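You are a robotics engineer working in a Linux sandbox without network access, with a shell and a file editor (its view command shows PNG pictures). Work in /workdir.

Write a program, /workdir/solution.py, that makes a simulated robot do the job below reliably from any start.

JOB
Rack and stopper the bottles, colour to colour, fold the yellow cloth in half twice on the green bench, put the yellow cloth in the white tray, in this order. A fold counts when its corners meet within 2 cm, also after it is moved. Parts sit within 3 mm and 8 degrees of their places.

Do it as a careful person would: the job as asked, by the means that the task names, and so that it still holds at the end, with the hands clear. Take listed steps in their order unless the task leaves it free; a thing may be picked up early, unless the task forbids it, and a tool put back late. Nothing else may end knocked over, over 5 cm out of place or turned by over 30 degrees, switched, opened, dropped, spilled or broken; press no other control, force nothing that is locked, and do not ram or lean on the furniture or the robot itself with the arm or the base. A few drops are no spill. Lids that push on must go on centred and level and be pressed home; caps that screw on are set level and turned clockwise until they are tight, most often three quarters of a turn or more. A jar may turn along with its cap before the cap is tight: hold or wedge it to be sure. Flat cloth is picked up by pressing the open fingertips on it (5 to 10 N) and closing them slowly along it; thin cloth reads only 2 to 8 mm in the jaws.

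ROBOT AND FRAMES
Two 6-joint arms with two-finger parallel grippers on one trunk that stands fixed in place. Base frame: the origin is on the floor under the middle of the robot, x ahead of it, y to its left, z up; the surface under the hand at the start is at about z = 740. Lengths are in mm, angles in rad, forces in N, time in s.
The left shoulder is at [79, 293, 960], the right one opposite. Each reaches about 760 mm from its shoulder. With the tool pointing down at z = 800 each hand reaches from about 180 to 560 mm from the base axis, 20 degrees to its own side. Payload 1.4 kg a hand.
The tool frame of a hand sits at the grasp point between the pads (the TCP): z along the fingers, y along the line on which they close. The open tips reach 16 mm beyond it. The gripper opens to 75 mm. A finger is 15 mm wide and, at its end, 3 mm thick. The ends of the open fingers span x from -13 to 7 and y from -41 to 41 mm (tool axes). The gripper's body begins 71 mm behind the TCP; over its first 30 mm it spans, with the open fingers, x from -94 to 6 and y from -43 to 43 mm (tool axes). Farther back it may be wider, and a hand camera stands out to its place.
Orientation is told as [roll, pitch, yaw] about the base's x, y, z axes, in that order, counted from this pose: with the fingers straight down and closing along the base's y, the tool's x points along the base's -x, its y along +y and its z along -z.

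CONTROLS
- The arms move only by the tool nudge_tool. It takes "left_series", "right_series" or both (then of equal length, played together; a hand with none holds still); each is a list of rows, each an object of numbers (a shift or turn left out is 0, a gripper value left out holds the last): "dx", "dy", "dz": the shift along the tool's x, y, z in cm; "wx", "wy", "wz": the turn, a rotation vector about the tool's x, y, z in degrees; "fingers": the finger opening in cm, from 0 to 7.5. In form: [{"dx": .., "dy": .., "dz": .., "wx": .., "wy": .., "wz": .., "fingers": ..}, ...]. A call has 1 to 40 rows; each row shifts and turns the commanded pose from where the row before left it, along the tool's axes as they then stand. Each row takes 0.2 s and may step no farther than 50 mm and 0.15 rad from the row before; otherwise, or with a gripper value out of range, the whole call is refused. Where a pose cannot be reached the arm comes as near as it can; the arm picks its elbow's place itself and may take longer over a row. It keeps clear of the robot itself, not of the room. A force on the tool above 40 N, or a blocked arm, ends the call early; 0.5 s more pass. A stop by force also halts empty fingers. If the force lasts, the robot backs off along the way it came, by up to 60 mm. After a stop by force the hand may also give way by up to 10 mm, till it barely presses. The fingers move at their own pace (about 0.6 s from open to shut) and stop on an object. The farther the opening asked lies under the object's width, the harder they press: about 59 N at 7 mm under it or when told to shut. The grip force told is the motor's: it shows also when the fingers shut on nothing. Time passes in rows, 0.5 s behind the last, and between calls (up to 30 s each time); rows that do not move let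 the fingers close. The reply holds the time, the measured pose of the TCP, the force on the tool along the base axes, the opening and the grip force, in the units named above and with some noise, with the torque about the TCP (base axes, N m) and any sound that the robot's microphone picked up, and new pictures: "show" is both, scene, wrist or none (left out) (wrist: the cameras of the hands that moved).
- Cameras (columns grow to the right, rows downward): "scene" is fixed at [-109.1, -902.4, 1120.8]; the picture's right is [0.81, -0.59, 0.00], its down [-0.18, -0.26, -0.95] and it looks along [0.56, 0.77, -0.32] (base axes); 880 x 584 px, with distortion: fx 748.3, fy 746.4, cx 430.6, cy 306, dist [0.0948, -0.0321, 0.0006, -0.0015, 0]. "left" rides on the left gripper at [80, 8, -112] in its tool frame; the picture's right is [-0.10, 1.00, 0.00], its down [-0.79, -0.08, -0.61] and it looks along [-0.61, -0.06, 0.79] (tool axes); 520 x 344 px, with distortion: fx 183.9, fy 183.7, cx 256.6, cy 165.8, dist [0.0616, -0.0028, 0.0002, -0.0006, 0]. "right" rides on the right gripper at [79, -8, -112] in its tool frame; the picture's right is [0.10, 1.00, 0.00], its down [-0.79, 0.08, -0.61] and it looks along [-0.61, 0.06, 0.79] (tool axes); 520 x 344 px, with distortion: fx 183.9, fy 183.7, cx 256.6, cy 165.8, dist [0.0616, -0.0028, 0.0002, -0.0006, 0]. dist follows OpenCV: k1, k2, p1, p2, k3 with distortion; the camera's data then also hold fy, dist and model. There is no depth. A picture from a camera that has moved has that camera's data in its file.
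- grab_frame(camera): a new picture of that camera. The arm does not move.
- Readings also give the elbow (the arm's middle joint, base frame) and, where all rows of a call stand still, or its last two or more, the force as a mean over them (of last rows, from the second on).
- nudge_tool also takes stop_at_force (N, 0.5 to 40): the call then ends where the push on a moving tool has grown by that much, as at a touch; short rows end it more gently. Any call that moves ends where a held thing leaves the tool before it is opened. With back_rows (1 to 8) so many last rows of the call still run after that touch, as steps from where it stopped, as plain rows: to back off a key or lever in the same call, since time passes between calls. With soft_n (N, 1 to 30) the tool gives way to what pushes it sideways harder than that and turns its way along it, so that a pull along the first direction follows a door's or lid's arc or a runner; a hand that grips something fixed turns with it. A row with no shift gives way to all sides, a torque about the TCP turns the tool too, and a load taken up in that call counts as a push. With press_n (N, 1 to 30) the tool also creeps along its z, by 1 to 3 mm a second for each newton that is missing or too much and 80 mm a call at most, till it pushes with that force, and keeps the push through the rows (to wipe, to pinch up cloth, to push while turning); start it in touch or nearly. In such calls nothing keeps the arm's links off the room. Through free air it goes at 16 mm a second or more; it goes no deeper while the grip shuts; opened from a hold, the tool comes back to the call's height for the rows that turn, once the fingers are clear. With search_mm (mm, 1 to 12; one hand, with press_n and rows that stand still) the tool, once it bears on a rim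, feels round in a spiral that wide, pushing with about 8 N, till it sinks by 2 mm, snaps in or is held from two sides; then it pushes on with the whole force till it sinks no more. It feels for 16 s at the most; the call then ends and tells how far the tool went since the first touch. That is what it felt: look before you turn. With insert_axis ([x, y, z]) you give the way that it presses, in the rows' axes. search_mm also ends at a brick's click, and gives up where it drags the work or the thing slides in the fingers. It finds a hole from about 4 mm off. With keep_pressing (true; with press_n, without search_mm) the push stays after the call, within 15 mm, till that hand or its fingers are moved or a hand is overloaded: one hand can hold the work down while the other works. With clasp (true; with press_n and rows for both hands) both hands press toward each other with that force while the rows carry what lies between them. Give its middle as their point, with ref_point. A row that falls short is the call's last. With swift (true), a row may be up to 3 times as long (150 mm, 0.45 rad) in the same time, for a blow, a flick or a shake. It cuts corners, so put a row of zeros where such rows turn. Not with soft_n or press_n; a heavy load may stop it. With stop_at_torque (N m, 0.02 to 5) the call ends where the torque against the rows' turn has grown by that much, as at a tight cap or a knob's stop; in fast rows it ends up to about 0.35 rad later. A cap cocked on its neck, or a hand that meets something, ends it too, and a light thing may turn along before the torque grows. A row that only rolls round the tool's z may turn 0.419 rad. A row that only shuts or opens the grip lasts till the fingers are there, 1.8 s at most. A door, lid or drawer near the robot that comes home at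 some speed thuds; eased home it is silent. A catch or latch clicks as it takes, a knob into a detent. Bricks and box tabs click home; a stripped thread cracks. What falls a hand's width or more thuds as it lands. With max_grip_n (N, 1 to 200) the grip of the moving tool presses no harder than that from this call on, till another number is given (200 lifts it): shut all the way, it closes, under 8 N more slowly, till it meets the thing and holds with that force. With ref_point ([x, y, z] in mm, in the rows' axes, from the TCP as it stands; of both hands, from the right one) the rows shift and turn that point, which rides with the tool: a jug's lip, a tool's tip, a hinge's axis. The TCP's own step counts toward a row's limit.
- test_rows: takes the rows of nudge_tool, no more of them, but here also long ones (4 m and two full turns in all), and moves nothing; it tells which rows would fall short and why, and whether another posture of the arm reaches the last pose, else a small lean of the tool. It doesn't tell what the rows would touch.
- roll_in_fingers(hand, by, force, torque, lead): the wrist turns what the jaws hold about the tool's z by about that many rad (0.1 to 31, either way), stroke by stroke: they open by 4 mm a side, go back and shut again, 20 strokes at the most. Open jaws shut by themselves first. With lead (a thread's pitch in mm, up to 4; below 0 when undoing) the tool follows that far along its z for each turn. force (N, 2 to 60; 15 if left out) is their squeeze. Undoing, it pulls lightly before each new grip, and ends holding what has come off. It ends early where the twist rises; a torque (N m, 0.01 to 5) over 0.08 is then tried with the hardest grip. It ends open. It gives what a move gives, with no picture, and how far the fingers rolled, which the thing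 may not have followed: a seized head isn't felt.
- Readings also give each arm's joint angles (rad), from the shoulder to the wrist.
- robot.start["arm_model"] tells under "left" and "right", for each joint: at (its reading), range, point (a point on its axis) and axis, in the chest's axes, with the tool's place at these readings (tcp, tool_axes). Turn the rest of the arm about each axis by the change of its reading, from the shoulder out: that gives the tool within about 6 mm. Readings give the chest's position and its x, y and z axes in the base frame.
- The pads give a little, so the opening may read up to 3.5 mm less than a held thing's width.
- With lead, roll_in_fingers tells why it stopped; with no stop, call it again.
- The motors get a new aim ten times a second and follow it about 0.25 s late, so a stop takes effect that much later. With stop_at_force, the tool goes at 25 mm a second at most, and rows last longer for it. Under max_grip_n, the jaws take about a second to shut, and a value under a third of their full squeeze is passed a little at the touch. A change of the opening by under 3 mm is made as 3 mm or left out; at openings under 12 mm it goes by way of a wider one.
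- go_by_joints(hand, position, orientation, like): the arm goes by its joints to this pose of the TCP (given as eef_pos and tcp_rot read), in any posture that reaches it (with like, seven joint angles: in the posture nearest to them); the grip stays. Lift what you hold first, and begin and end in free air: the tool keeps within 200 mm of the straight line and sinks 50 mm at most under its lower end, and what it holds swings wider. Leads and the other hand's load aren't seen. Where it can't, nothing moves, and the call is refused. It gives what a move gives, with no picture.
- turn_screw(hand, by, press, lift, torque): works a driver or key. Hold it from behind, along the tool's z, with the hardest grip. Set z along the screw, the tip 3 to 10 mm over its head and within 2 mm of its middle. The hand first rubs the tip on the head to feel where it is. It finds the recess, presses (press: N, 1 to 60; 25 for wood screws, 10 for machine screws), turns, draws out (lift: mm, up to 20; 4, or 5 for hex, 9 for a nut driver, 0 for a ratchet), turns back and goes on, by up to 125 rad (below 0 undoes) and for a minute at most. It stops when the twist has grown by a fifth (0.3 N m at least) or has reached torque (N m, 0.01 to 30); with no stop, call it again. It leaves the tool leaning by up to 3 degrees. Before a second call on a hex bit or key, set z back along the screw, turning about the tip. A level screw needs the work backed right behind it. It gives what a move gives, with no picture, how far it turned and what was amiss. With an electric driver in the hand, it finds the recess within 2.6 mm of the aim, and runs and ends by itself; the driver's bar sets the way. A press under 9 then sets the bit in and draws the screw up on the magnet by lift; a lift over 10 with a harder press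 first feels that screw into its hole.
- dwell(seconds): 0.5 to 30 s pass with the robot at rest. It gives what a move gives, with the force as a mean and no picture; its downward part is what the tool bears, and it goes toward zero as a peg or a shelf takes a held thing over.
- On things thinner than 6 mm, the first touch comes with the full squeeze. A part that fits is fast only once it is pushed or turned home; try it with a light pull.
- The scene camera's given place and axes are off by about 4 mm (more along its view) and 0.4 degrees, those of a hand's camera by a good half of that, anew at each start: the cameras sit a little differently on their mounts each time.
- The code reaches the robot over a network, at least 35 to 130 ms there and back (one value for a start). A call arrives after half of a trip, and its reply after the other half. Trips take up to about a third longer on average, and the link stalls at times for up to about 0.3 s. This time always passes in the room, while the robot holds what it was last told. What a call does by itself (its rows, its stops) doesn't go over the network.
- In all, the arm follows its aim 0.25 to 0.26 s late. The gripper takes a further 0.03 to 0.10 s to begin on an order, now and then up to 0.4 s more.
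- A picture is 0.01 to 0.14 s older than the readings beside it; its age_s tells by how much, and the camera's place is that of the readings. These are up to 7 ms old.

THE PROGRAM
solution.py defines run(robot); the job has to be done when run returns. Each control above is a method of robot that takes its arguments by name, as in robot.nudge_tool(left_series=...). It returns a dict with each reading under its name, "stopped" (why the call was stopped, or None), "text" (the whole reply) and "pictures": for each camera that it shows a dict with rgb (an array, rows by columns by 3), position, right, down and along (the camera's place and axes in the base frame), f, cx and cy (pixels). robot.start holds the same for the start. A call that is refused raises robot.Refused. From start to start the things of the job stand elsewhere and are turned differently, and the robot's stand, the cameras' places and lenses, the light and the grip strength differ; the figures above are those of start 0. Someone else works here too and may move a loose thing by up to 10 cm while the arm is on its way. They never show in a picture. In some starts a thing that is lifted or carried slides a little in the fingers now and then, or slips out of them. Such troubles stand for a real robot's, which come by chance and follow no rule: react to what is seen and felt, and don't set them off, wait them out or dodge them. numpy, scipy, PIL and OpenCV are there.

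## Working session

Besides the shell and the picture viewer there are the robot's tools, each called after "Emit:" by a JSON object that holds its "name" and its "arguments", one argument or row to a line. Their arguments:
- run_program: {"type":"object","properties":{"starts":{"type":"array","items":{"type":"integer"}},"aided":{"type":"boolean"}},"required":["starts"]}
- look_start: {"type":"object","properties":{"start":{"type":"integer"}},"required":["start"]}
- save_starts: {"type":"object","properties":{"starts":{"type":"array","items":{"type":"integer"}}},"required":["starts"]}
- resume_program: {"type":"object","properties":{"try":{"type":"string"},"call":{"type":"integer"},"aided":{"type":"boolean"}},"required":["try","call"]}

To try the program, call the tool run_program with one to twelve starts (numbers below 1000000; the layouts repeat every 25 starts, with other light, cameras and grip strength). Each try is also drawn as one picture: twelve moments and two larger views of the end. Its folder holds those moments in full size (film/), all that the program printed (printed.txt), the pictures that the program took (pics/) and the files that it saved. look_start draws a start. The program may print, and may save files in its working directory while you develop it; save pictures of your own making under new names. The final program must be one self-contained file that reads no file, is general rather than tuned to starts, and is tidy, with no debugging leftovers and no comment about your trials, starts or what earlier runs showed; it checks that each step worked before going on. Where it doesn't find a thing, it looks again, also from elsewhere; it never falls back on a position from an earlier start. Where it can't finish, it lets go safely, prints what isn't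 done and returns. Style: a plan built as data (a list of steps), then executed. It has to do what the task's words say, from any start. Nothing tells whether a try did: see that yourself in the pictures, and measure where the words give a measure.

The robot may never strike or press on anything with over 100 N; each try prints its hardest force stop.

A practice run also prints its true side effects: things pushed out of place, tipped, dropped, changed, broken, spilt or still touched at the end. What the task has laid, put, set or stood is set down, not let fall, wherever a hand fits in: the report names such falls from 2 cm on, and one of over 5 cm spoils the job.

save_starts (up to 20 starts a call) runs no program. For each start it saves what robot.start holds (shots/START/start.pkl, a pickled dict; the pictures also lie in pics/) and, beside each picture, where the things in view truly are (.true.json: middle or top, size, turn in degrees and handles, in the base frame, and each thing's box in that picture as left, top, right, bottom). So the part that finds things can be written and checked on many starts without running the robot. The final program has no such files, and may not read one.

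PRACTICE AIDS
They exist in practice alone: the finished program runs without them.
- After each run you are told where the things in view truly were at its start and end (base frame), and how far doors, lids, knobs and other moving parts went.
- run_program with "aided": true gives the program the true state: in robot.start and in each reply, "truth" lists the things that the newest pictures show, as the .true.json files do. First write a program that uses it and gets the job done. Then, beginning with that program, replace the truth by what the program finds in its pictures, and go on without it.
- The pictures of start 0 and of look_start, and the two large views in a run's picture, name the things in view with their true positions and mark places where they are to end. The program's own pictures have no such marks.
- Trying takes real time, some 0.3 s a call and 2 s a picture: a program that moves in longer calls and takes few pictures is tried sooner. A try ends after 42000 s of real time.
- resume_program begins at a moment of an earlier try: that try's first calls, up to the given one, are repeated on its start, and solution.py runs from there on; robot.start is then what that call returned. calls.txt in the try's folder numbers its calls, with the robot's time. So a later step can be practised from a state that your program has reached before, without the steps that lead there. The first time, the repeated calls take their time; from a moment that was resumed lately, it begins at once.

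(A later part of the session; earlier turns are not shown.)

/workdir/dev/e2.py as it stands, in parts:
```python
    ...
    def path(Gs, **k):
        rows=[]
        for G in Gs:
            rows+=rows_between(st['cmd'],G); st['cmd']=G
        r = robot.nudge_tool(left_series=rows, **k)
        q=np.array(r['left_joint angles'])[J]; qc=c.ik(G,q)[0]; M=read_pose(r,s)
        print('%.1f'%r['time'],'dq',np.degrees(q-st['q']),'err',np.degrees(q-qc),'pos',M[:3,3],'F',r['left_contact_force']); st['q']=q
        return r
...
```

View /workdir/pics/a.png

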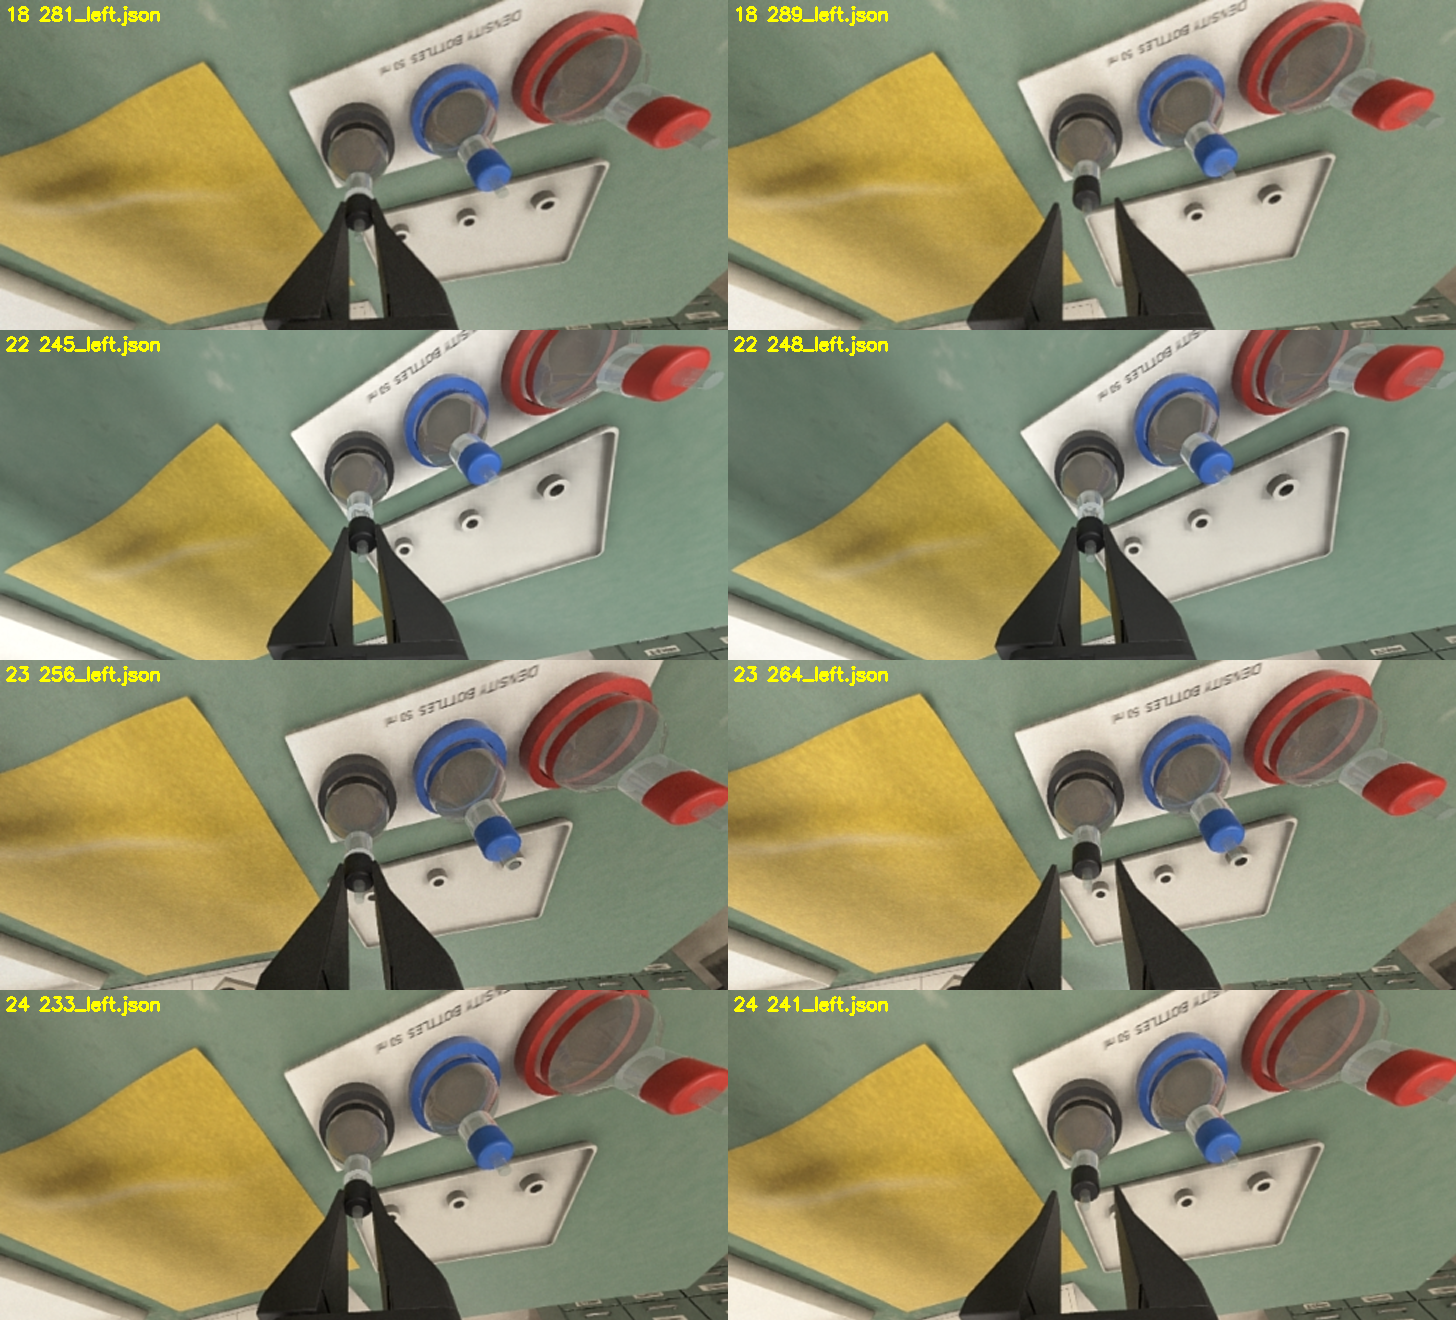

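```bash
cd /workdir; python3 - <<'E'
import glob,json,cv2,numpy as np,os
fs=sorted(glob.glob('runs/137_start16/pics/*_right.json'))
for f in fs:
    j=json.load(open(f)); print(os.path.basename(f)[:3],np.round(j['position']).astype(int),end=' | ')
print(); print(open('runs/137_start16/calls.txt').read()[-300:])
print(json.load(open(fs[-1])).keys())
E
sed -n 255,449p runs/137_start16/calls.txt | awk '{printf "%s:%s ", $1, $2} END {print ""}' | cut -c1-2500
```

```text
000 [ 237 -111 1072] | 304 [ 297 -389 1043] | 305 [ 297 -389 1044] | 307 [ 324 -502  993] | 309 [ 360 -249  986] | 312 [ 282 -318 1014] | 316 [ 484 -297  984] | 318 [ 507 -295  927] | 320 [ 518 -298  887] | 324 [ 518 -297  857] | 346 [ 298 -295  960] | 351 [ 195 -143 1003] | 353 [ 154  -58 1000] | 355 [ 219 -101 1001] | 358 [ 141 -173 1001] | 360 [ 247  -53 1002] | 362 [ 237  -31 1002] | 364 [ 141 -115 1003] | 367 [295 -54 979] | 369 [296 -58 918] | 371 [298 -57 879] | 375 [297 -57 853] | 386 [ 188 -134 1005] | 388 [ 161  -63 1002] | 390 [ 220 -103 1001] | 392 [ 144 -171 1001] | 395 [310 -62 980] | 397 [310 -60 920] | 400 [310 -62 880] | 404 [309 -62 854] | 414 [ 192 -134 1005] | 416 [ 163  -62 1004] | 420 [314 -58 980] | 422 [314 -61 920] | 424 [317 -63 881] | 428 [316 -61 853] | 438 [ 194 -140 1005] | 440 [ 166  -67 1001] | 444 [314 -64 983] | 446 [315 -65 919] | 448 [316 -65 880] | 452 [316 -66 853] | 466 [ 247 -188 1006] | 468 [ 200 -141 1003] | 470 [ 238 -168 1002] | 472 [ 163 -217 1003] | 474 [ 267 -139 1004] | 476 [ 256 -122 1002] | 478 [ 152 -178 1005] | 480 [ 209 -238 1005] | 500 [ 307 -376 1015] | 

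437 733.0 s nudge_tool
438 734.6 s nudge_tool
439 735.9 s nudge_tool
440 738.5 s nudge_tool
441 740.7 s nudge_tool
442 744.4 s nudge_tool
443 746.8 s nudge_tool
444 748.2 s nudge_tool
445 750.5 s nudge_tool
446 752.2 s nudge_tool
447 754.3 s nudge_tool
448 755.1 s nudge_tool
449 757.3 s nudge_tool

dict_keys(['position', 'right', 'down', 'along', 'f', 'cx', 'cy', 'fy', 'dist', 'model', 'age_s'])
255:419.1 256:421.3 257:422.1 258:426.2 259:427.0 260:430.6 261:432.5 262:433.3 263:434.2 264:439.2 265:440.1 266:445.1 267:445.9 268:449.4 269:450.2 270:451.8 271:452.9 272:458.1 273:459.0 274:460.7 275:461.5 276:462.9 277:463.7 278:465.3 279:467.2 280:468.6 281:469.5 282:471.1 283:472.7 284:473.9 285:475.6 286:477.0 287:477.9 288:479.2 289:485.4 290:486.9 291:488.1 292:490.9 293:492.8 294:493.8 295:495.3 296:497.1 297:499.2 298:502.3 299:503.8 300:506.9 301:507.8 302:509.2 303:510.5 304:514.7 305:517.3 306:518.2 307:520.3 308:521.1 309:523.0 310:523.8 311:525.9 312:526.9 313:529.6 314:530.4 315:531.9 316:532.7 317:535.0 318:535.9 319:538.6 320:540.8 321:541.7 322:543.2 323:544.1 324:545.5 325:546.3 326:547.9 327:549.3 328:550.8 329:551.6 330:553.0 331:554.8 332:556.2 333:558.1 334:559.9 335:561.1 336:562.5 337:566.0 338:568.1 339:568.9 340:570.8 341:571.7 342:573.7 343:574.5 344:576.7 345:577.5 346:578.8 347:581.4 348:582.3 349:583.9 350:584.7 351:586.0 352:586.9 353:588.5 354:590.1 355:591.5 356:592.4 357:593.6 358:595.7 359:597.1 360:599.1 361:600.6 362:601.8 363:603.3 364:606.8 365:608.9 366:609.8 367:611.7 368:612.5 369:613.8 370:616.0 371:616.9 372:618.6 373:619.5 374:620.8 375:621.7 376:623.2 377:624.9 378:626.3 379:627.3 380:628.6 381:630.5 382:631.9 383:633.9 384:635.8 385:637.0 386:638.4 387:641.9 388:644.0 389:644.8 390:646.7 391:647.5 392:648.8 393:651.0 394:651.9 395:653.4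 396:654.3 397:655.6 398:656.4 399:658.0 400:659.5 401:660.9 402:661.8 403:663.1 404:665.2 405:666.7 406:668.7 407:669.9 408:678.1 409:686.9 410:687.7 411:689.2 412:692.3 413:693.6 414:695.8 415:696.6 416:698.2 417:699.1 418:700.6 419:701.4 420:703.2 421:704.1 422:706.4 423:707.2 424:708.6 425:709.5 426:711.7 427:712.6 428:714.5 429:715.4 430:718.6 431:720.7 432:722.1 433:723.4 434:724.6 435:726.1 436:729.0 437:733.0 438:734.6 439:735.9 440:738.5 441:740.7 442:744.4 443:746.8 444:748.2 445:750.5 446:752.2 447:754.3 448:755.1 449:757.3 
```

View /workdir/runs/137_start16/film.png

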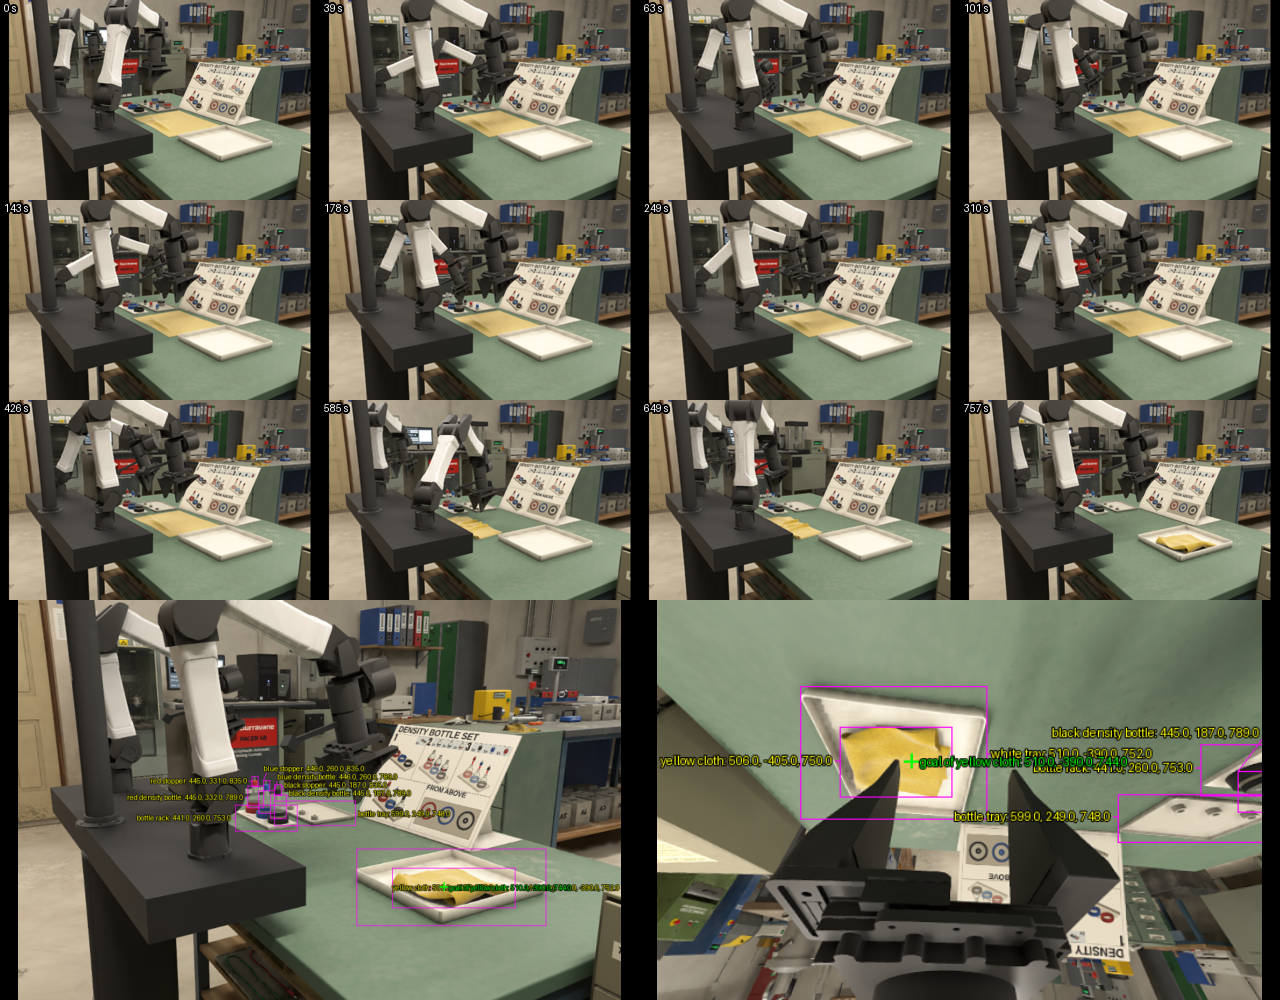

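```bash
cd /workdir; python3 - <<'E'
import cv2,numpy as np
ims=[]
for n in (353,367,375,388,395,404,416,420,428,440,444,452,466,468,474,500):
    I=cv2.imread('runs/137_start16/pics/%d_right.png'%n)[:260,40:480].copy(); cv2.putText(I,str(n),(5,20),0,0.6,(0,255,255),2); ims.append(I)
cv2.imwrite('pics/a.png',np.vstack([np.hstack(ims[k:k+4]) for k in range(0,len(ims),4)]))
E
```

```text
(no output)
```

View /workdir/pics/a.png

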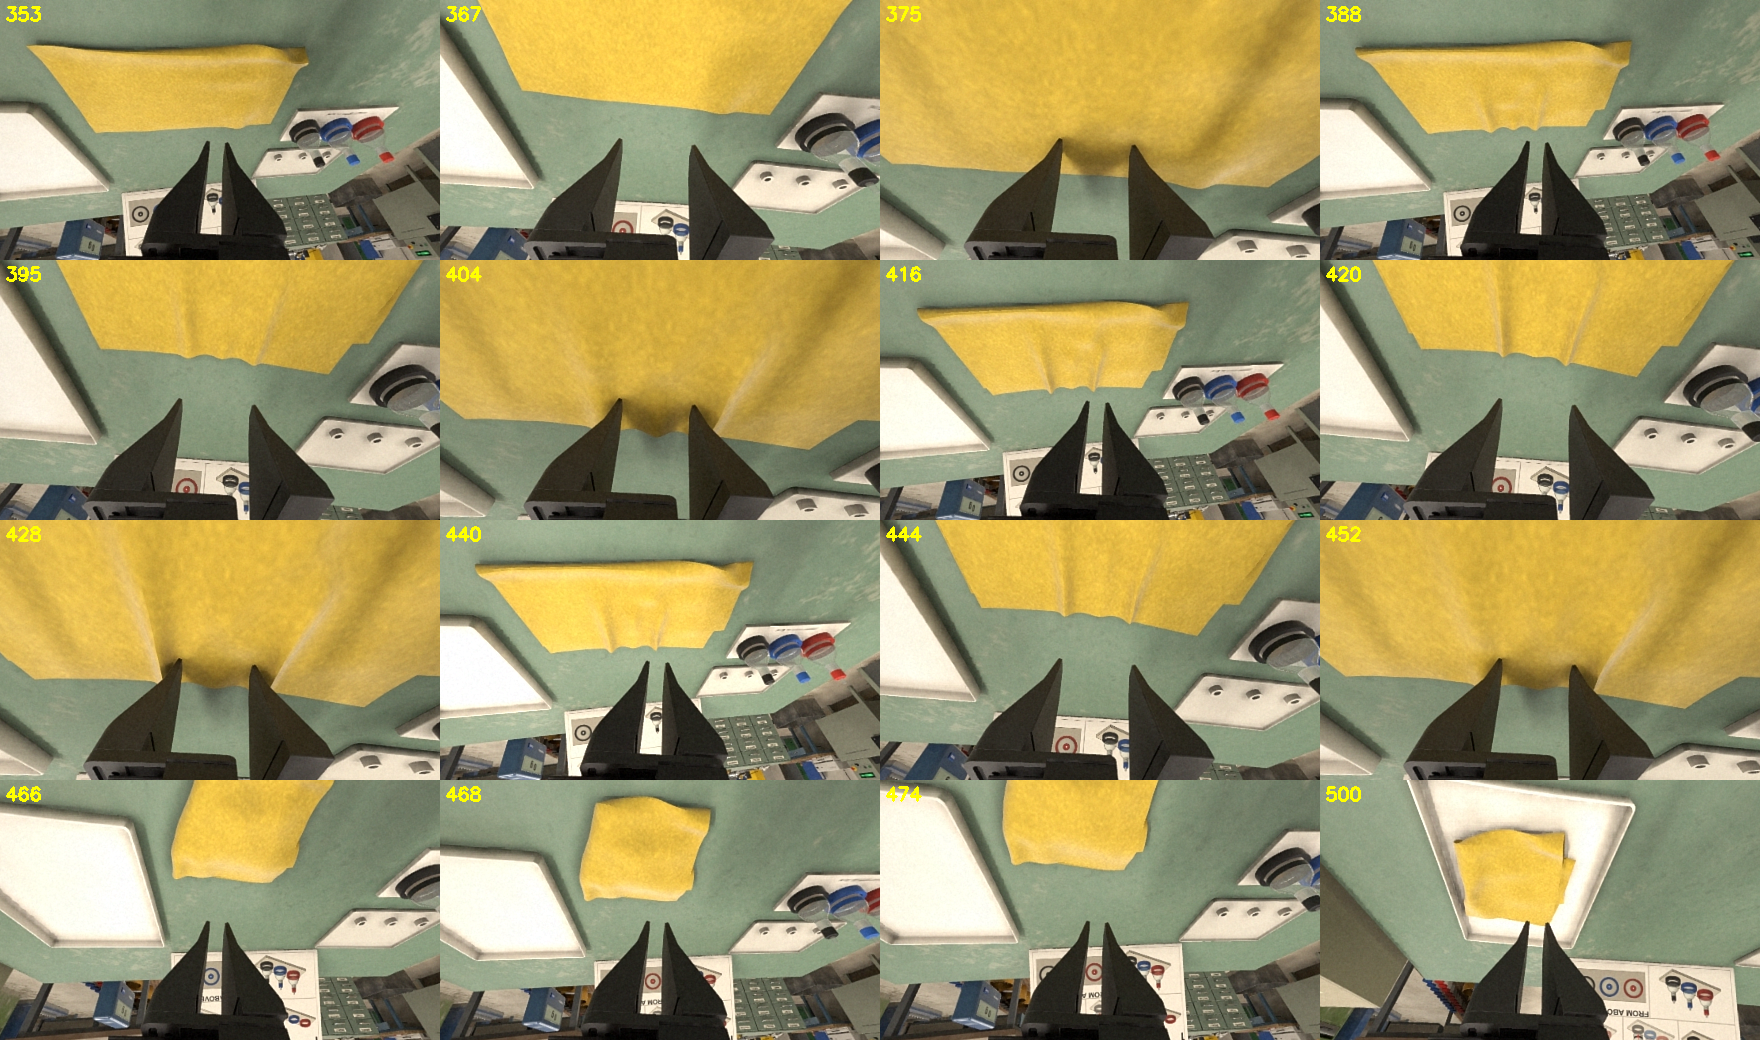

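```bash
cd /workdir; cat > dev/probe.py <<'E'
def run(robot):
    r = robot.nudge_tool(left_series=[{}], right_series=[{}], show="both")
    t = r.get("truth") or []
    if isinstance(t, dict): t = [x for v in t.values() for x in (v if isinstance(v, list) else [v])]
    seen = {x["name"]: x for x in t if isinstance(x, dict) and "name" in x}
    for n, x in sorted(seen.items()):
        if "stopper" in n or "density bottle" in n and "leaflet" not in n: print(n, x["centre"], "tilt", x.get("tilt"))
        if n == "yellow cloth": print(n, x["own_corners"])
    print("widths", r["left_grip_width"], r["right_grip_width"])
E
cp dev/probe.py solution.py
```

```text
(no output)
```

Emit:
{"name": "resume_program", "arguments": {
  "try": "137_start18",
  "call": 359,
  "aided": true
}}

```text
start 18: the program ran to its end; ended at 620 s after 1 calls; force stops 0; side effects: none; picture: runs/138_start18/film.png
truly, at the start (base frame, mm): bottle rack middle [440.0, 260.0, 753.0], turned -90.0 degrees; red density bottle middle [637.0, 190.0, 783.0], turned -90.0 degrees; red stopper middle [567.0, 262.0, 765.0], turned -90.0 degrees; blue density bottle middle [637.0, 334.0, 783.0], turned -90.0 degrees; blue stopper middle [567.0, 190.0, 765.0], turned -90.0 degrees; black density bottle middle [637.0, 262.0, 783.0], turned -90.0 degrees; black stopper middle [567.0, 334.0, 765.0], turned -90.0 degrees; yellow cloth middle [514.0, -60.0, 741.0], its own corners [[367.0, -226.0, 741.0], [664.0, -229.0, 742.0], [662.0, 110.0, 741.0], [364.0, 106.0, 746.0]], 100% lying open; green bench top [520.0, -60.0, 740.0], turned -90.0 degrees; cloth tray top [510.0, -390.0, 744.0], turned -90.0 degrees
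truly, at the end (base frame, mm): bottle rack middle [440.0, 260.0, 753.0], turned -90.0 degrees; red density bottle middle [445.0, 331.0, 789.0], turned -28.0 degrees; red stopper middle [445.0, 331.0, 835.0], turned -80.0 degrees; blue density bottle middle [445.0, 260.0, 789.0], turned -53.0 degrees; blue stopper middle [444.0, 260.0, 835.0], turned -83.0 degrees; black density bottle middle [445.0, 188.0, 789.0], turned -101.0 degrees; black stopper middle [445.0, 188.0, 835.0], turned -96.0 degrees; yellow cloth middle [514.0, -394.0, 748.0], its own corners [[581.0, -313.0, 746.0], [586.0, -315.0, 745.0], [585.0, -312.0, 749.0], [582.0, -312.0, 747.0]], 27% lying open; green bench top [520.0, -60.0, 740.0], turned -90.0 degrees; cloth tray top [510.0, -390.0, 744.0], turned -90.0 degrees; white tray middle [510.0, -390.0, 752.0], turned -90.0 degrees; bottle tray middle [607.0, 270.0, 748.0], turned -91.0 degrees
black density bottle [445.0, 188.0, 789.0] tilt 0
black stopper [445.0, 188.0, 835.0] tilt 1
blue density bottle [445.0, 260.0, 789.0] tilt 0
blue stopper [444.0, 260.0, 835.0] tilt 0
red density bottle [445.0, 331.0, 789.0] tilt 0
red stopper [445.0, 331.0, 835.0] tilt 0
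yellow cloth [[581.0, -313.0, 746.0], [586.0, -315.0, 745.0], [585.0, -312.0, 749.0], [582.0, -312.0, 747.0]]
widths 75.0 74.5
```

Emit:
{"name": "resume_program", "arguments": {
  "try": "137_start22",
  "call": 321,
  "aided": true
}}

```text
start 22: the program ran to its end; ended at 569 s after 1 calls; force stops 0; side effects: none; picture: runs/139_start22/film.png
truly, at the start (base frame, mm): bottle rack middle [440.0, 210.0, 753.0], turned -90.0 degrees; red density bottle middle [620.0, 138.0, 783.0], turned -90.0 degrees; red stopper middle [550.0, 210.0, 765.0], turned -90.0 degrees; blue density bottle middle [620.0, 282.0, 783.0], turned -90.0 degrees; blue stopper middle [550.0, 138.0, 765.0], turned -90.0 degrees; black density bottle middle [620.0, 210.0, 783.0], turned -90.0 degrees; black stopper middle [550.0, 282.0, 765.0], turned -90.0 degrees; yellow cloth middle [514.0, -110.0, 741.0], its own corners [[367.0, -276.0, 741.0], [664.0, -279.0, 742.0], [662.0, 60.0, 741.0], [364.0, 56.0, 746.0]], 100% lying open; green bench top [520.0, -110.0, 740.0], turned -90.0 degrees; cloth tray top [510.0, -440.0, 744.0], turned -90.0 degrees; white tray middle [510.0, -440.0, 752.0], turned -90.0 degrees
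truly, at the end (base frame, mm): bottle rack middle [440.0, 210.0, 753.0], turned -90.0 degrees; red density bottle middle [444.0, 282.0, 789.0], turned -31.0 degrees; red stopper middle [444.0, 282.0, 835.0], turned -83.0 degrees; blue density bottle middle [444.0, 210.0, 789.0], turned -87.0 degrees; black density bottle middle [444.0, 138.0, 789.0], turned -104.0 degrees; black stopper middle [443.0, 138.0, 835.0], turned -96.0 degrees; yellow cloth middle [506.0, -442.0, 748.0], its own corners [[578.0, -365.0, 746.0], [582.0, -367.0, 745.0], [584.0, -368.0, 749.0], [577.0, -365.0, 748.0]], 26% lying open; green bench top [520.0, -110.0, 740.0], turned -90.0 degrees; cloth tray top [510.0, -440.0, 744.0], turned -90.0 degrees; white tray middle [510.0, -440.0, 752.0], turned -90.0 degrees; bottle tray middle [588.0, 210.0, 748.0], turned -90.0 degrees
black density bottle [444.0, 138.0, 789.0] tilt 0
black stopper [443.0, 138.0, 835.0] tilt 0
blue density bottle [444.0, 210.0, 789.0] tilt 0
red density bottle [444.0, 282.0, 789.0] tilt 0
red stopper [444.0, 282.0, 835.0] tilt 0
yellow cloth [[578.0, -365.0, 746.0], [582.0, -367.0, 745.0], [584.0, -368.0, 749.0], [577.0, -365.0, 748.0]]
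widths 75.0 75.0
```

Emit:
{"name": "resume_program", "arguments": {
  "try": "137_start23",
  "call": 333,
  "aided": true
}}

```text
start 23: the program ran to its end; ended at 565 s after 1 calls; force stops 0; side effects: none; picture: runs/140_start23/film.png
truly, at the start (base frame, mm): bottle rack middle [440.0, 310.0, 753.0], turned -90.0 degrees; red density bottle middle [633.0, 227.0, 783.0], turned -87.0 degrees; red stopper middle [559.0, 295.0, 765.0], turned -87.0 degrees; blue density bottle middle [624.0, 371.0, 783.0], turned -87.0 degrees; blue stopper middle [563.0, 223.0, 765.0], turned -87.0 degrees; black density bottle middle [629.0, 299.0, 783.0], turned -87.0 degrees; black stopper middle [554.0, 367.0, 765.0], turned -87.0 degrees; yellow cloth middle [514.0, -10.0, 741.0], its own corners [[367.0, -176.0, 741.0], [664.0, -179.0, 742.0], [662.0, 160.0, 741.0], [364.0, 156.0, 746.0]], 100% lying open; green bench top [520.0, -10.0, 740.0], turned -90.0 degrees; cloth tray top [510.0, -340.0, 744.0], turned -90.0 degrees; white tray middle [510.0, -340.0, 752.0], turned -90.0 degrees
truly, at the end (base frame, mm): bottle rack middle [440.0, 310.0, 753.0], turned -90.0 degrees; red density bottle middle [445.0, 382.0, 789.0], turned -112.0 degrees; red stopper middle [444.0, 382.0, 835.0], turned -74.0 degrees; blue density bottle middle [444.0, 310.0, 789.0], turned -63.0 degrees; blue stopper middle [444.0, 309.0, 835.0], turned -77.0 degrees; black density bottle middle [445.0, 238.0, 789.0], turned -96.0 degrees; black stopper middle [444.0, 237.0, 835.0], turned -58.0 degrees; yellow cloth middle [511.0, -343.0, 748.0], its own corners [[583.0, -267.0, 746.0], [587.0, -269.0, 745.0], [591.0, -269.0, 749.0], [588.0, -269.0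, 747.0]], 26% lying open; green bench top [520.0, -10.0, 740.0], turned -90.0 degrees; cloth tray top [510.0, -340.0, 744.0], turned -90.0 degrees; white tray middle [510.0, -340.0, 752.0], turned -90.0 degrees; bottle tray middle [600.0, 298.0, 748.0], turned -87.0 degrees
truly, parts that move: chest of test sheets this monday drawer slides from 0 (shut) to 260 (open) mm: 0 at the start, 0 to 0 on the way, 0 at the end
black density bottle [445.0, 238.0, 789.0] tilt 0
black stopper [444.0, 237.0, 835.0] tilt 0
blue density bottle [444.0, 310.0, 789.0] tilt 0
blue stopper [444.0, 309.0, 835.0] tilt 0
red density bottle [445.0, 382.0, 789.0] tilt 0
red stopper [444.0, 382.0, 835.0] tilt 0
yellow cloth [[583.0, -267.0, 746.0], [587.0, -269.0, 745.0], [591.0, -269.0, 749.0], [588.0, -269.0, 747.0]]
widths 75.1 74.5
```

Emit:
{"name": "resume_program", "arguments": {
  "try": "137_start24",
  "call": 302,
  "aided": true
}}

```text
start 24: the program ran to its end; ended at 539 s after 1 calls; force stops 0; side effects: none; picture: runs/141_start24/film.png
truly, at the start (base frame, mm): bottle rack middle [440.0, 260.0, 753.0], turned -90.0 degrees; red density bottle middle [630.0, 179.0, 783.0], turned -95.0 degrees; red stopper middle [567.0, 257.0, 765.0], turned -95.0 degrees; blue density bottle middle [643.0, 322.0, 783.0], turned -95.0 degrees; blue stopper middle [561.0, 185.0, 765.0], turned -95.0 degrees; black density bottle middle [637.0, 251.0, 783.0], turned -95.0 degrees; black stopper middle [574.0, 329.0, 765.0], turned -95.0 degrees; yellow cloth middle [514.0, -60.0, 741.0], its own corners [[367.0, -226.0, 741.0], [664.0, -229.0, 742.0], [662.0, 110.0, 741.0], [364.0, 106.0, 746.0]], 100% lying open; green bench top [520.0, -60.0,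 740.0], turned -90.0 degrees; cloth tray top [510.0, -390.0, 744.0], turned -90.0 degrees; white tray middle [510.0, -390.0, 752.0], turned -90.0 degrees
truly, at the end (base frame, mm): bottle rack middle [440.0, 260.0, 753.0], turned -90.0 degrees; red density bottle middle [445.0, 332.0, 789.0], turned -34.0 degrees; red stopper middle [445.0, 332.0, 835.0], turned -85.0 degrees; blue density bottle middle [445.0, 259.0, 789.0], turned -57.0 degrees; blue stopper middle [444.0, 260.0, 835.0], turned -88.0 degrees; black density bottle middle [445.0, 187.0, 789.0], turned -106.0 degrees; black stopper middle [445.0, 187.0, 835.0], turned -130.0 degrees; yellow cloth middle [512.0, -392.0, 748.0], its own corners [[582.0, -312.0, 746.0], [585.0, -313.0, 745.0], [582.0, -311.0, 749.0], [580.0, -311.0, 748.0]], 25% lying open; green bench top [520.0, -60.0, 740.0], turned -90.0 degrees; cloth tray top [510.0, -390.0, 744.0], turned -90.0 degrees; white tray middle [510.0, -390.0, 752.0], turned -90.0 degrees; bottle tray middle [606.0, 253.0, 748.0], turned -95.0 degrees
truly, parts that move: chest of test sheets this monday drawer slides from 0 (shut) to 260 (open) mm: 0 at the start, 0 to 0 on the way, 0 at the end; chest of test sheets this tuesday drawer slides from 0 (shut) to 260 (open) mm: 0 at the start, 0 to 0 on the way, 0 at the end
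black density bottle [445.0, 187.0, 789.0] tilt 0
black stopper [445.0, 187.0, 835.0] tilt 0
blue density bottle [445.0, 259.0, 789.0] tilt 0
blue stopper [444.0, 260.0, 835.0] tilt 0
red density bottle [445.0, 332.0, 789.0] tilt 0
red stopper [445.0, 332.0, 835.0] tilt 0
yellow cloth [[582.0, -312.0, 746.0], [585.0, -313.0, 745.0], [582.0, -311.0, 749.0], [580.0, -311.0, 748.0]]
widths 75.0 75.0
```

```bash
cd /workdir; python3 - <<'E'
import cv2,numpy as np,glob,os
print([os.path.basename(f) for f in sorted(glob.glob('runs/137_start16/pics/3[0-5]*_left.png'))])
ims=[]
for s,ns in ((16,None),(17,None),(20,None)):
    fl=sorted(glob.glob('runs/137_start%d/pics/*_left.png'%s))
    n=int(os.path.basename(fl[-1])[:3])
    fr=[f for f in sorted(glob.glob('runs/137_start%d/pics/*_right.png'%s)) if int(os.path.basename(f)[:3])>n]
    for f in (fl[-2],fl[-2].replace('left','right'),fl[-1],fr[1]):
        I=cv2.imread(f)
        if I is None: I=np.zeros((344,520,3),np.uint8)
        I=I[:260,40:480].copy(); cv2.putText(I,'%d %s'%(s,os.path.basename(f)),(5,20),0,0.6,(0,0,255),2); ims.append(I)
cv2.imwrite('pics/a.png',np.vstack([np.hstack(ims[k:k+4]) for k in range(0,len(ims),4)]))
E
grep -h "RESULT half" runs/135_*/printed.txt | cut -c1-150; grep -h -E "RESULT (shut|pinch 2|quarter)" runs/135_start276/printed.txt | cut -c1-150
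```

```text
['301_left.png', '316_left.png', '318_left.png', '320_left.png', '324_left.png', '331_left.png', '346_left.png']
RESULT half [147.9 341.1] 0.3544143883870987 at [426  11 741] rel [[2,-337,0],[6,-339,4],[4,-1,1]] FAR 339
RESULT half [148.3 339.7] 1.493296364463319 at [430 158 741] rel [[7,-332,0],[13,-335,4],[2,0,2]] FAR 335
RESULT half [147.6 341.1] 1.0151528306404458 at [425 111 741] rel [[8,-334,0],[13,-338,3],[5,-2,1]] FAR 338
RESULT half [147.3 341.7] 0.586746399766156 at [425  60 741] rel [[-4,-336,0],[1,-339,4],[2,0,2]] FAR 339
RESULT half [146.5 340.5] -0.13043652101166003 at [430 108 741] rel [[-4,-337,0],[2,-338,3],[2,0,2]] FAR 338
RESULT half [146.5 340.6] 0.7627150933023756 at [425 160 741] rel [[4,-338,0],[12,-340,3],[4,-1,1]] FAR 340
RESULT half [147.5 340.6] 0.41015826056471383 at [430 211 741] rel [[6,-337,0],[11,-339,5],[4,0,2]] FAR 339
RESULT half [146.8 341.1] -0.1776556062607284 at [432  57 741] rel [[-5,-335,0],[1,-338,3],[2,0,2]] FAR 338
RESULT half [147.5 340.1] 0.8004047323086212 at [431 160 741] rel [[1,-336,0],[8,-338,3],[2,1,2]] FAR 339
RESULT half [148.4 338.2] 1.977472029684023 at [429 110 741] rel [[9,-331,0],[15,-334,4],[2,0,2]] FAR 334
RESULT half [146.6 342.7] -0.05917308919737252 at [425  10 741] rel [[-1,-336,0],[4,-339,3],[5,0,1]] FAR 339
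RESULT shut [2.0, 2.3]
RESULT pinch 2 [[0]] 4.0 10 true [[14, 21], [14, 24], [31, -37], [20, -23]]
RESULT quarter [0] -20.840607656907963 at [485 -17 741] rel [[-13,4,1],[-9,0,0],[10,-27,0]] FAR 39
RESULT shut [3.3][ WARN:0@0.024] global loadsave.cpp:275 findDecoder imread_('runs/137_start16/pics/331_right.png'): can't open/read file: check file path/integrity
```

View /workdir/pics/a.png

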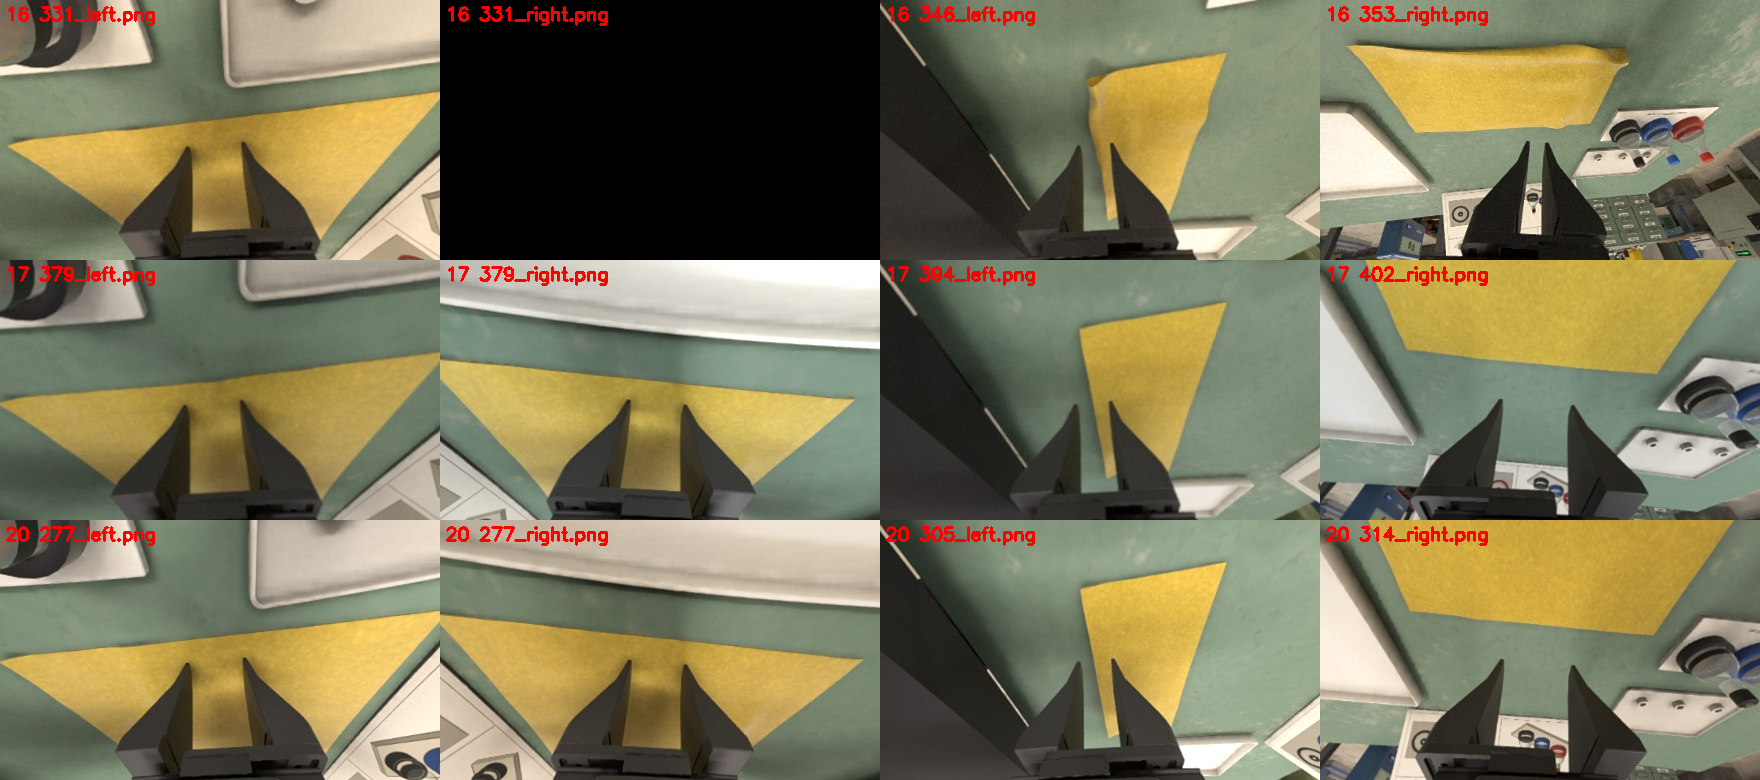

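```bash
cd /workdir; sed -e 's/r = robot.nudge_tool(left_series=\[{}\], right_series=\[{}\], show="both")/r = robot.nudge_tool(left_series=[{"dy": -2.5, "dx": -1.5}] * 4 + [{}] * 2, show="both")/' dev/probe.py > solution.py; grep -h -A4 "push<press_on:[0-9]*<fold_lengthwise" runs/135_start275/printed.txt | grep "^#" | cut -c1-170 | tail -5; grep -h "RESULT shut \[[0-9.]*, " runs/1[23][0-9]_*/printed.txt | sed 's/RESULT shut //' | tr '\n' ' '
```

```text
#240 407s push<press_on:1668<fold_lengthwise:1724 L[512.5 -11.4 758. ] t26 w41.7 F[-1.  1.  7.] R[ 512.4 -306.8  757.4] t10 w42.1 F[-3.  1.  8.] 
#241 408s look_both<press_on:1671<fold_lengthwise:1724 L[512.4 -10.9 758.1] t26 w41.7 F[ 0. -0.  8.] R[ 512.3 -306.9  757.8] t10 w42.1 F[-4.  1.  7.] 
#242 409s push<press_on:1676<fold_lengthwise:1724 L[512.9 -10.9 758.3] t26 w41.3 F[-5.  4.  8.] R[ 511.9 -306.8  758.3] t10 w42.1 F[-3. -1.  6.] 
#243 415s grip<shut_on_cloth:1688<shut_on_cloth:2059 L[513.8 -12.  758. ] t26 w2.7 F[-2.  0.  8.] R[ 515.9 -307.   758.5] t10 w2.0 F[ 2. -0.  7.] 
#244 417s push<fold_lengthwise:1730<attempt:1893 L[516.3 -14.4 759.6] t27 w2.0 F[ 7. -5.  2.] R[ 518.3 -307.4  759.3] t10 w2.0 F[ 5. -0.  3.] 
[2.0, 2.4] [2.2, 2.6] [2.3, 2.1] [2.7, 2.7] [2.2, 2.2] [2.3, 1.9] [2.1, 2.1] [2.1, 2.1] [2.1, 1.8] [2.2, 2.2] [2.4, 2.1] [2.1, 2.3] [2.2, 1.9] [2.2, 2.2] [2.1, 2.2] [2.4, 2.1] [2.2, 2.5] [2.0, 2.5] [2.2, 2.5] [2.2, 2.4] [2.2, 2.6] [2.1, 2.1] [2.2, 2.6] [3.1, 2.4] [2.2, 2.6] [2.9, 2.2] [2.0, 2.2] [2.5, 2.7] [2.5, 2.5] [2.2, 2.2] [2.2, 2.2] [2.2, 2.2] [2.2, 2.2] [2.1, 2.1] [2.8, 2.0] [2.7, 2.7] [2.1, 2.1] [2.1, 2.5] [2.0, 2.0] [2.8, 2.2] [2.2, 2.2] [2.7, 2.0] [2.4, 2.0] [2.1, 2.4] [2.2, 2.6] [2.3, 2.1] [2.7, 2.0] [2.0, 2.3] [2.2, 2.6] [2.9, 2.2] [2.2, 2.5] [2.2, 2.0] [2.2, 2.0] [2.2, 2.4] [1.9, 1.9] [2.5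, 2.5] [2.2, 2.4] 
```

Emit:
{"name": "resume_program", "arguments": {
  "try": "137_start22",
  "call": 321,
  "aided": true
}}

```text
start 22: the program ran to its end; ended at 570 s after 1 calls; force stops 0; side effects: none; picture: runs/142_start22/film.png
truly, at the start (base frame, mm): bottle rack middle [440.0, 210.0, 753.0], turned -90.0 degrees; red density bottle middle [620.0, 138.0, 783.0], turned -90.0 degrees; red stopper middle [550.0, 210.0, 765.0], turned -90.0 degrees; blue density bottle middle [620.0, 282.0, 783.0], turned -90.0 degrees; blue stopper middle [550.0, 138.0, 765.0], turned -90.0 degrees; black density bottle middle [620.0, 210.0, 783.0], turned -90.0 degrees; black stopper middle [550.0, 282.0, 765.0], turned -90.0 degrees; yellow cloth middle [514.0, -110.0, 741.0], its own corners [[367.0, -276.0, 741.0], [664.0, -279.0, 742.0], [662.0, 60.0, 741.0], [364.0, 56.0, 746.0]], 100% lying open; green bench top [520.0, -110.0, 740.0], turned -90.0 degrees; cloth tray top [510.0, -440.0, 744.0], turned -90.0 degrees; white tray middle [510.0, -440.0, 752.0], turned -90.0 degrees
truly, at the end (base frame, mm): bottle rack middle [440.0, 210.0, 753.0], turned -90.0 degrees; red density bottle middle [444.0, 282.0, 789.0], turned -31.0 degrees; red stopper middle [444.0, 282.0, 835.0], turned -83.0 degrees; blue density bottle middle [444.0, 210.0, 789.0], turned -87.0 degrees; blue stopper middle [444.0, 210.0, 835.0], turned -85.0 degrees; black density bottle middle [444.0, 138.0, 789.0], turned -104.0 degrees; black stopper middle [443.0, 138.0, 835.0], turned -96.0 degrees; yellow cloth middle [506.0, -442.0, 748.0], its own corners [[578.0, -365.0, 746.0], [582.0, -367.0, 745.0], [584.0, -368.0, 749.0], [577.0, -365.0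, 748.0]], 26% lying open; green bench top [520.0, -110.0, 740.0], turned -90.0 degrees; cloth tray top [510.0, -440.0, 744.0], turned -90.0 degrees; bottle tray middle [588.0, 210.0, 748.0], turned -90.0 degrees; white tray middle [510.0, -440.0, 752.0], turned -90.0 degrees
black density bottle [444.0, 138.0, 789.0] tilt 0
black stopper [443.0, 138.0, 835.0] tilt 0
blue density bottle [444.0, 210.0, 789.0] tilt 0
blue stopper [444.0, 210.0, 835.0] tilt 0
red density bottle [444.0, 282.0, 789.0] tilt 0
red stopper [444.0, 282.0, 835.0] tilt 0
yellow cloth [[578.0, -365.0, 746.0], [582.0, -367.0, 745.0], [584.0, -368.0, 749.0], [577.0, -365.0, 748.0]]
widths 75.0 75.0
```

```bash
cd /workdir; cat > solution.py <<'E'
import numpy as np
def say(tag, r):
    t = r.get("truth") or []
    if isinstance(t, dict): t = [x for v in t.values() for x in (v if isinstance(v, list) else [v])]
    c = [x for x in t if isinstance(x, dict) and x.get("name") == "yellow cloth"]
    print(tag, r["time"], [(r[s + "_eef_pos"], np.degrees(r[s + "_tcp_rot"]).round(1).tolist(), r[s + "_grip_width"], r[s + "_contact_force"]) for s in ("left", "right")], c and c[0]["own_corners"], r.get("stopped"))
def run(robot):
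    say("start", robot.start)
    rows = [{"fingers": 0.0}] + [{}] * 3
    say("shut", robot.nudge_tool(left_series=rows, right_series=rows, max_grip_n=200, show="both"))
    say("still", robot.nudge_tool(left_series=[{}], right_series=[{}], show="both"))
E
```

```text
(no output)
```

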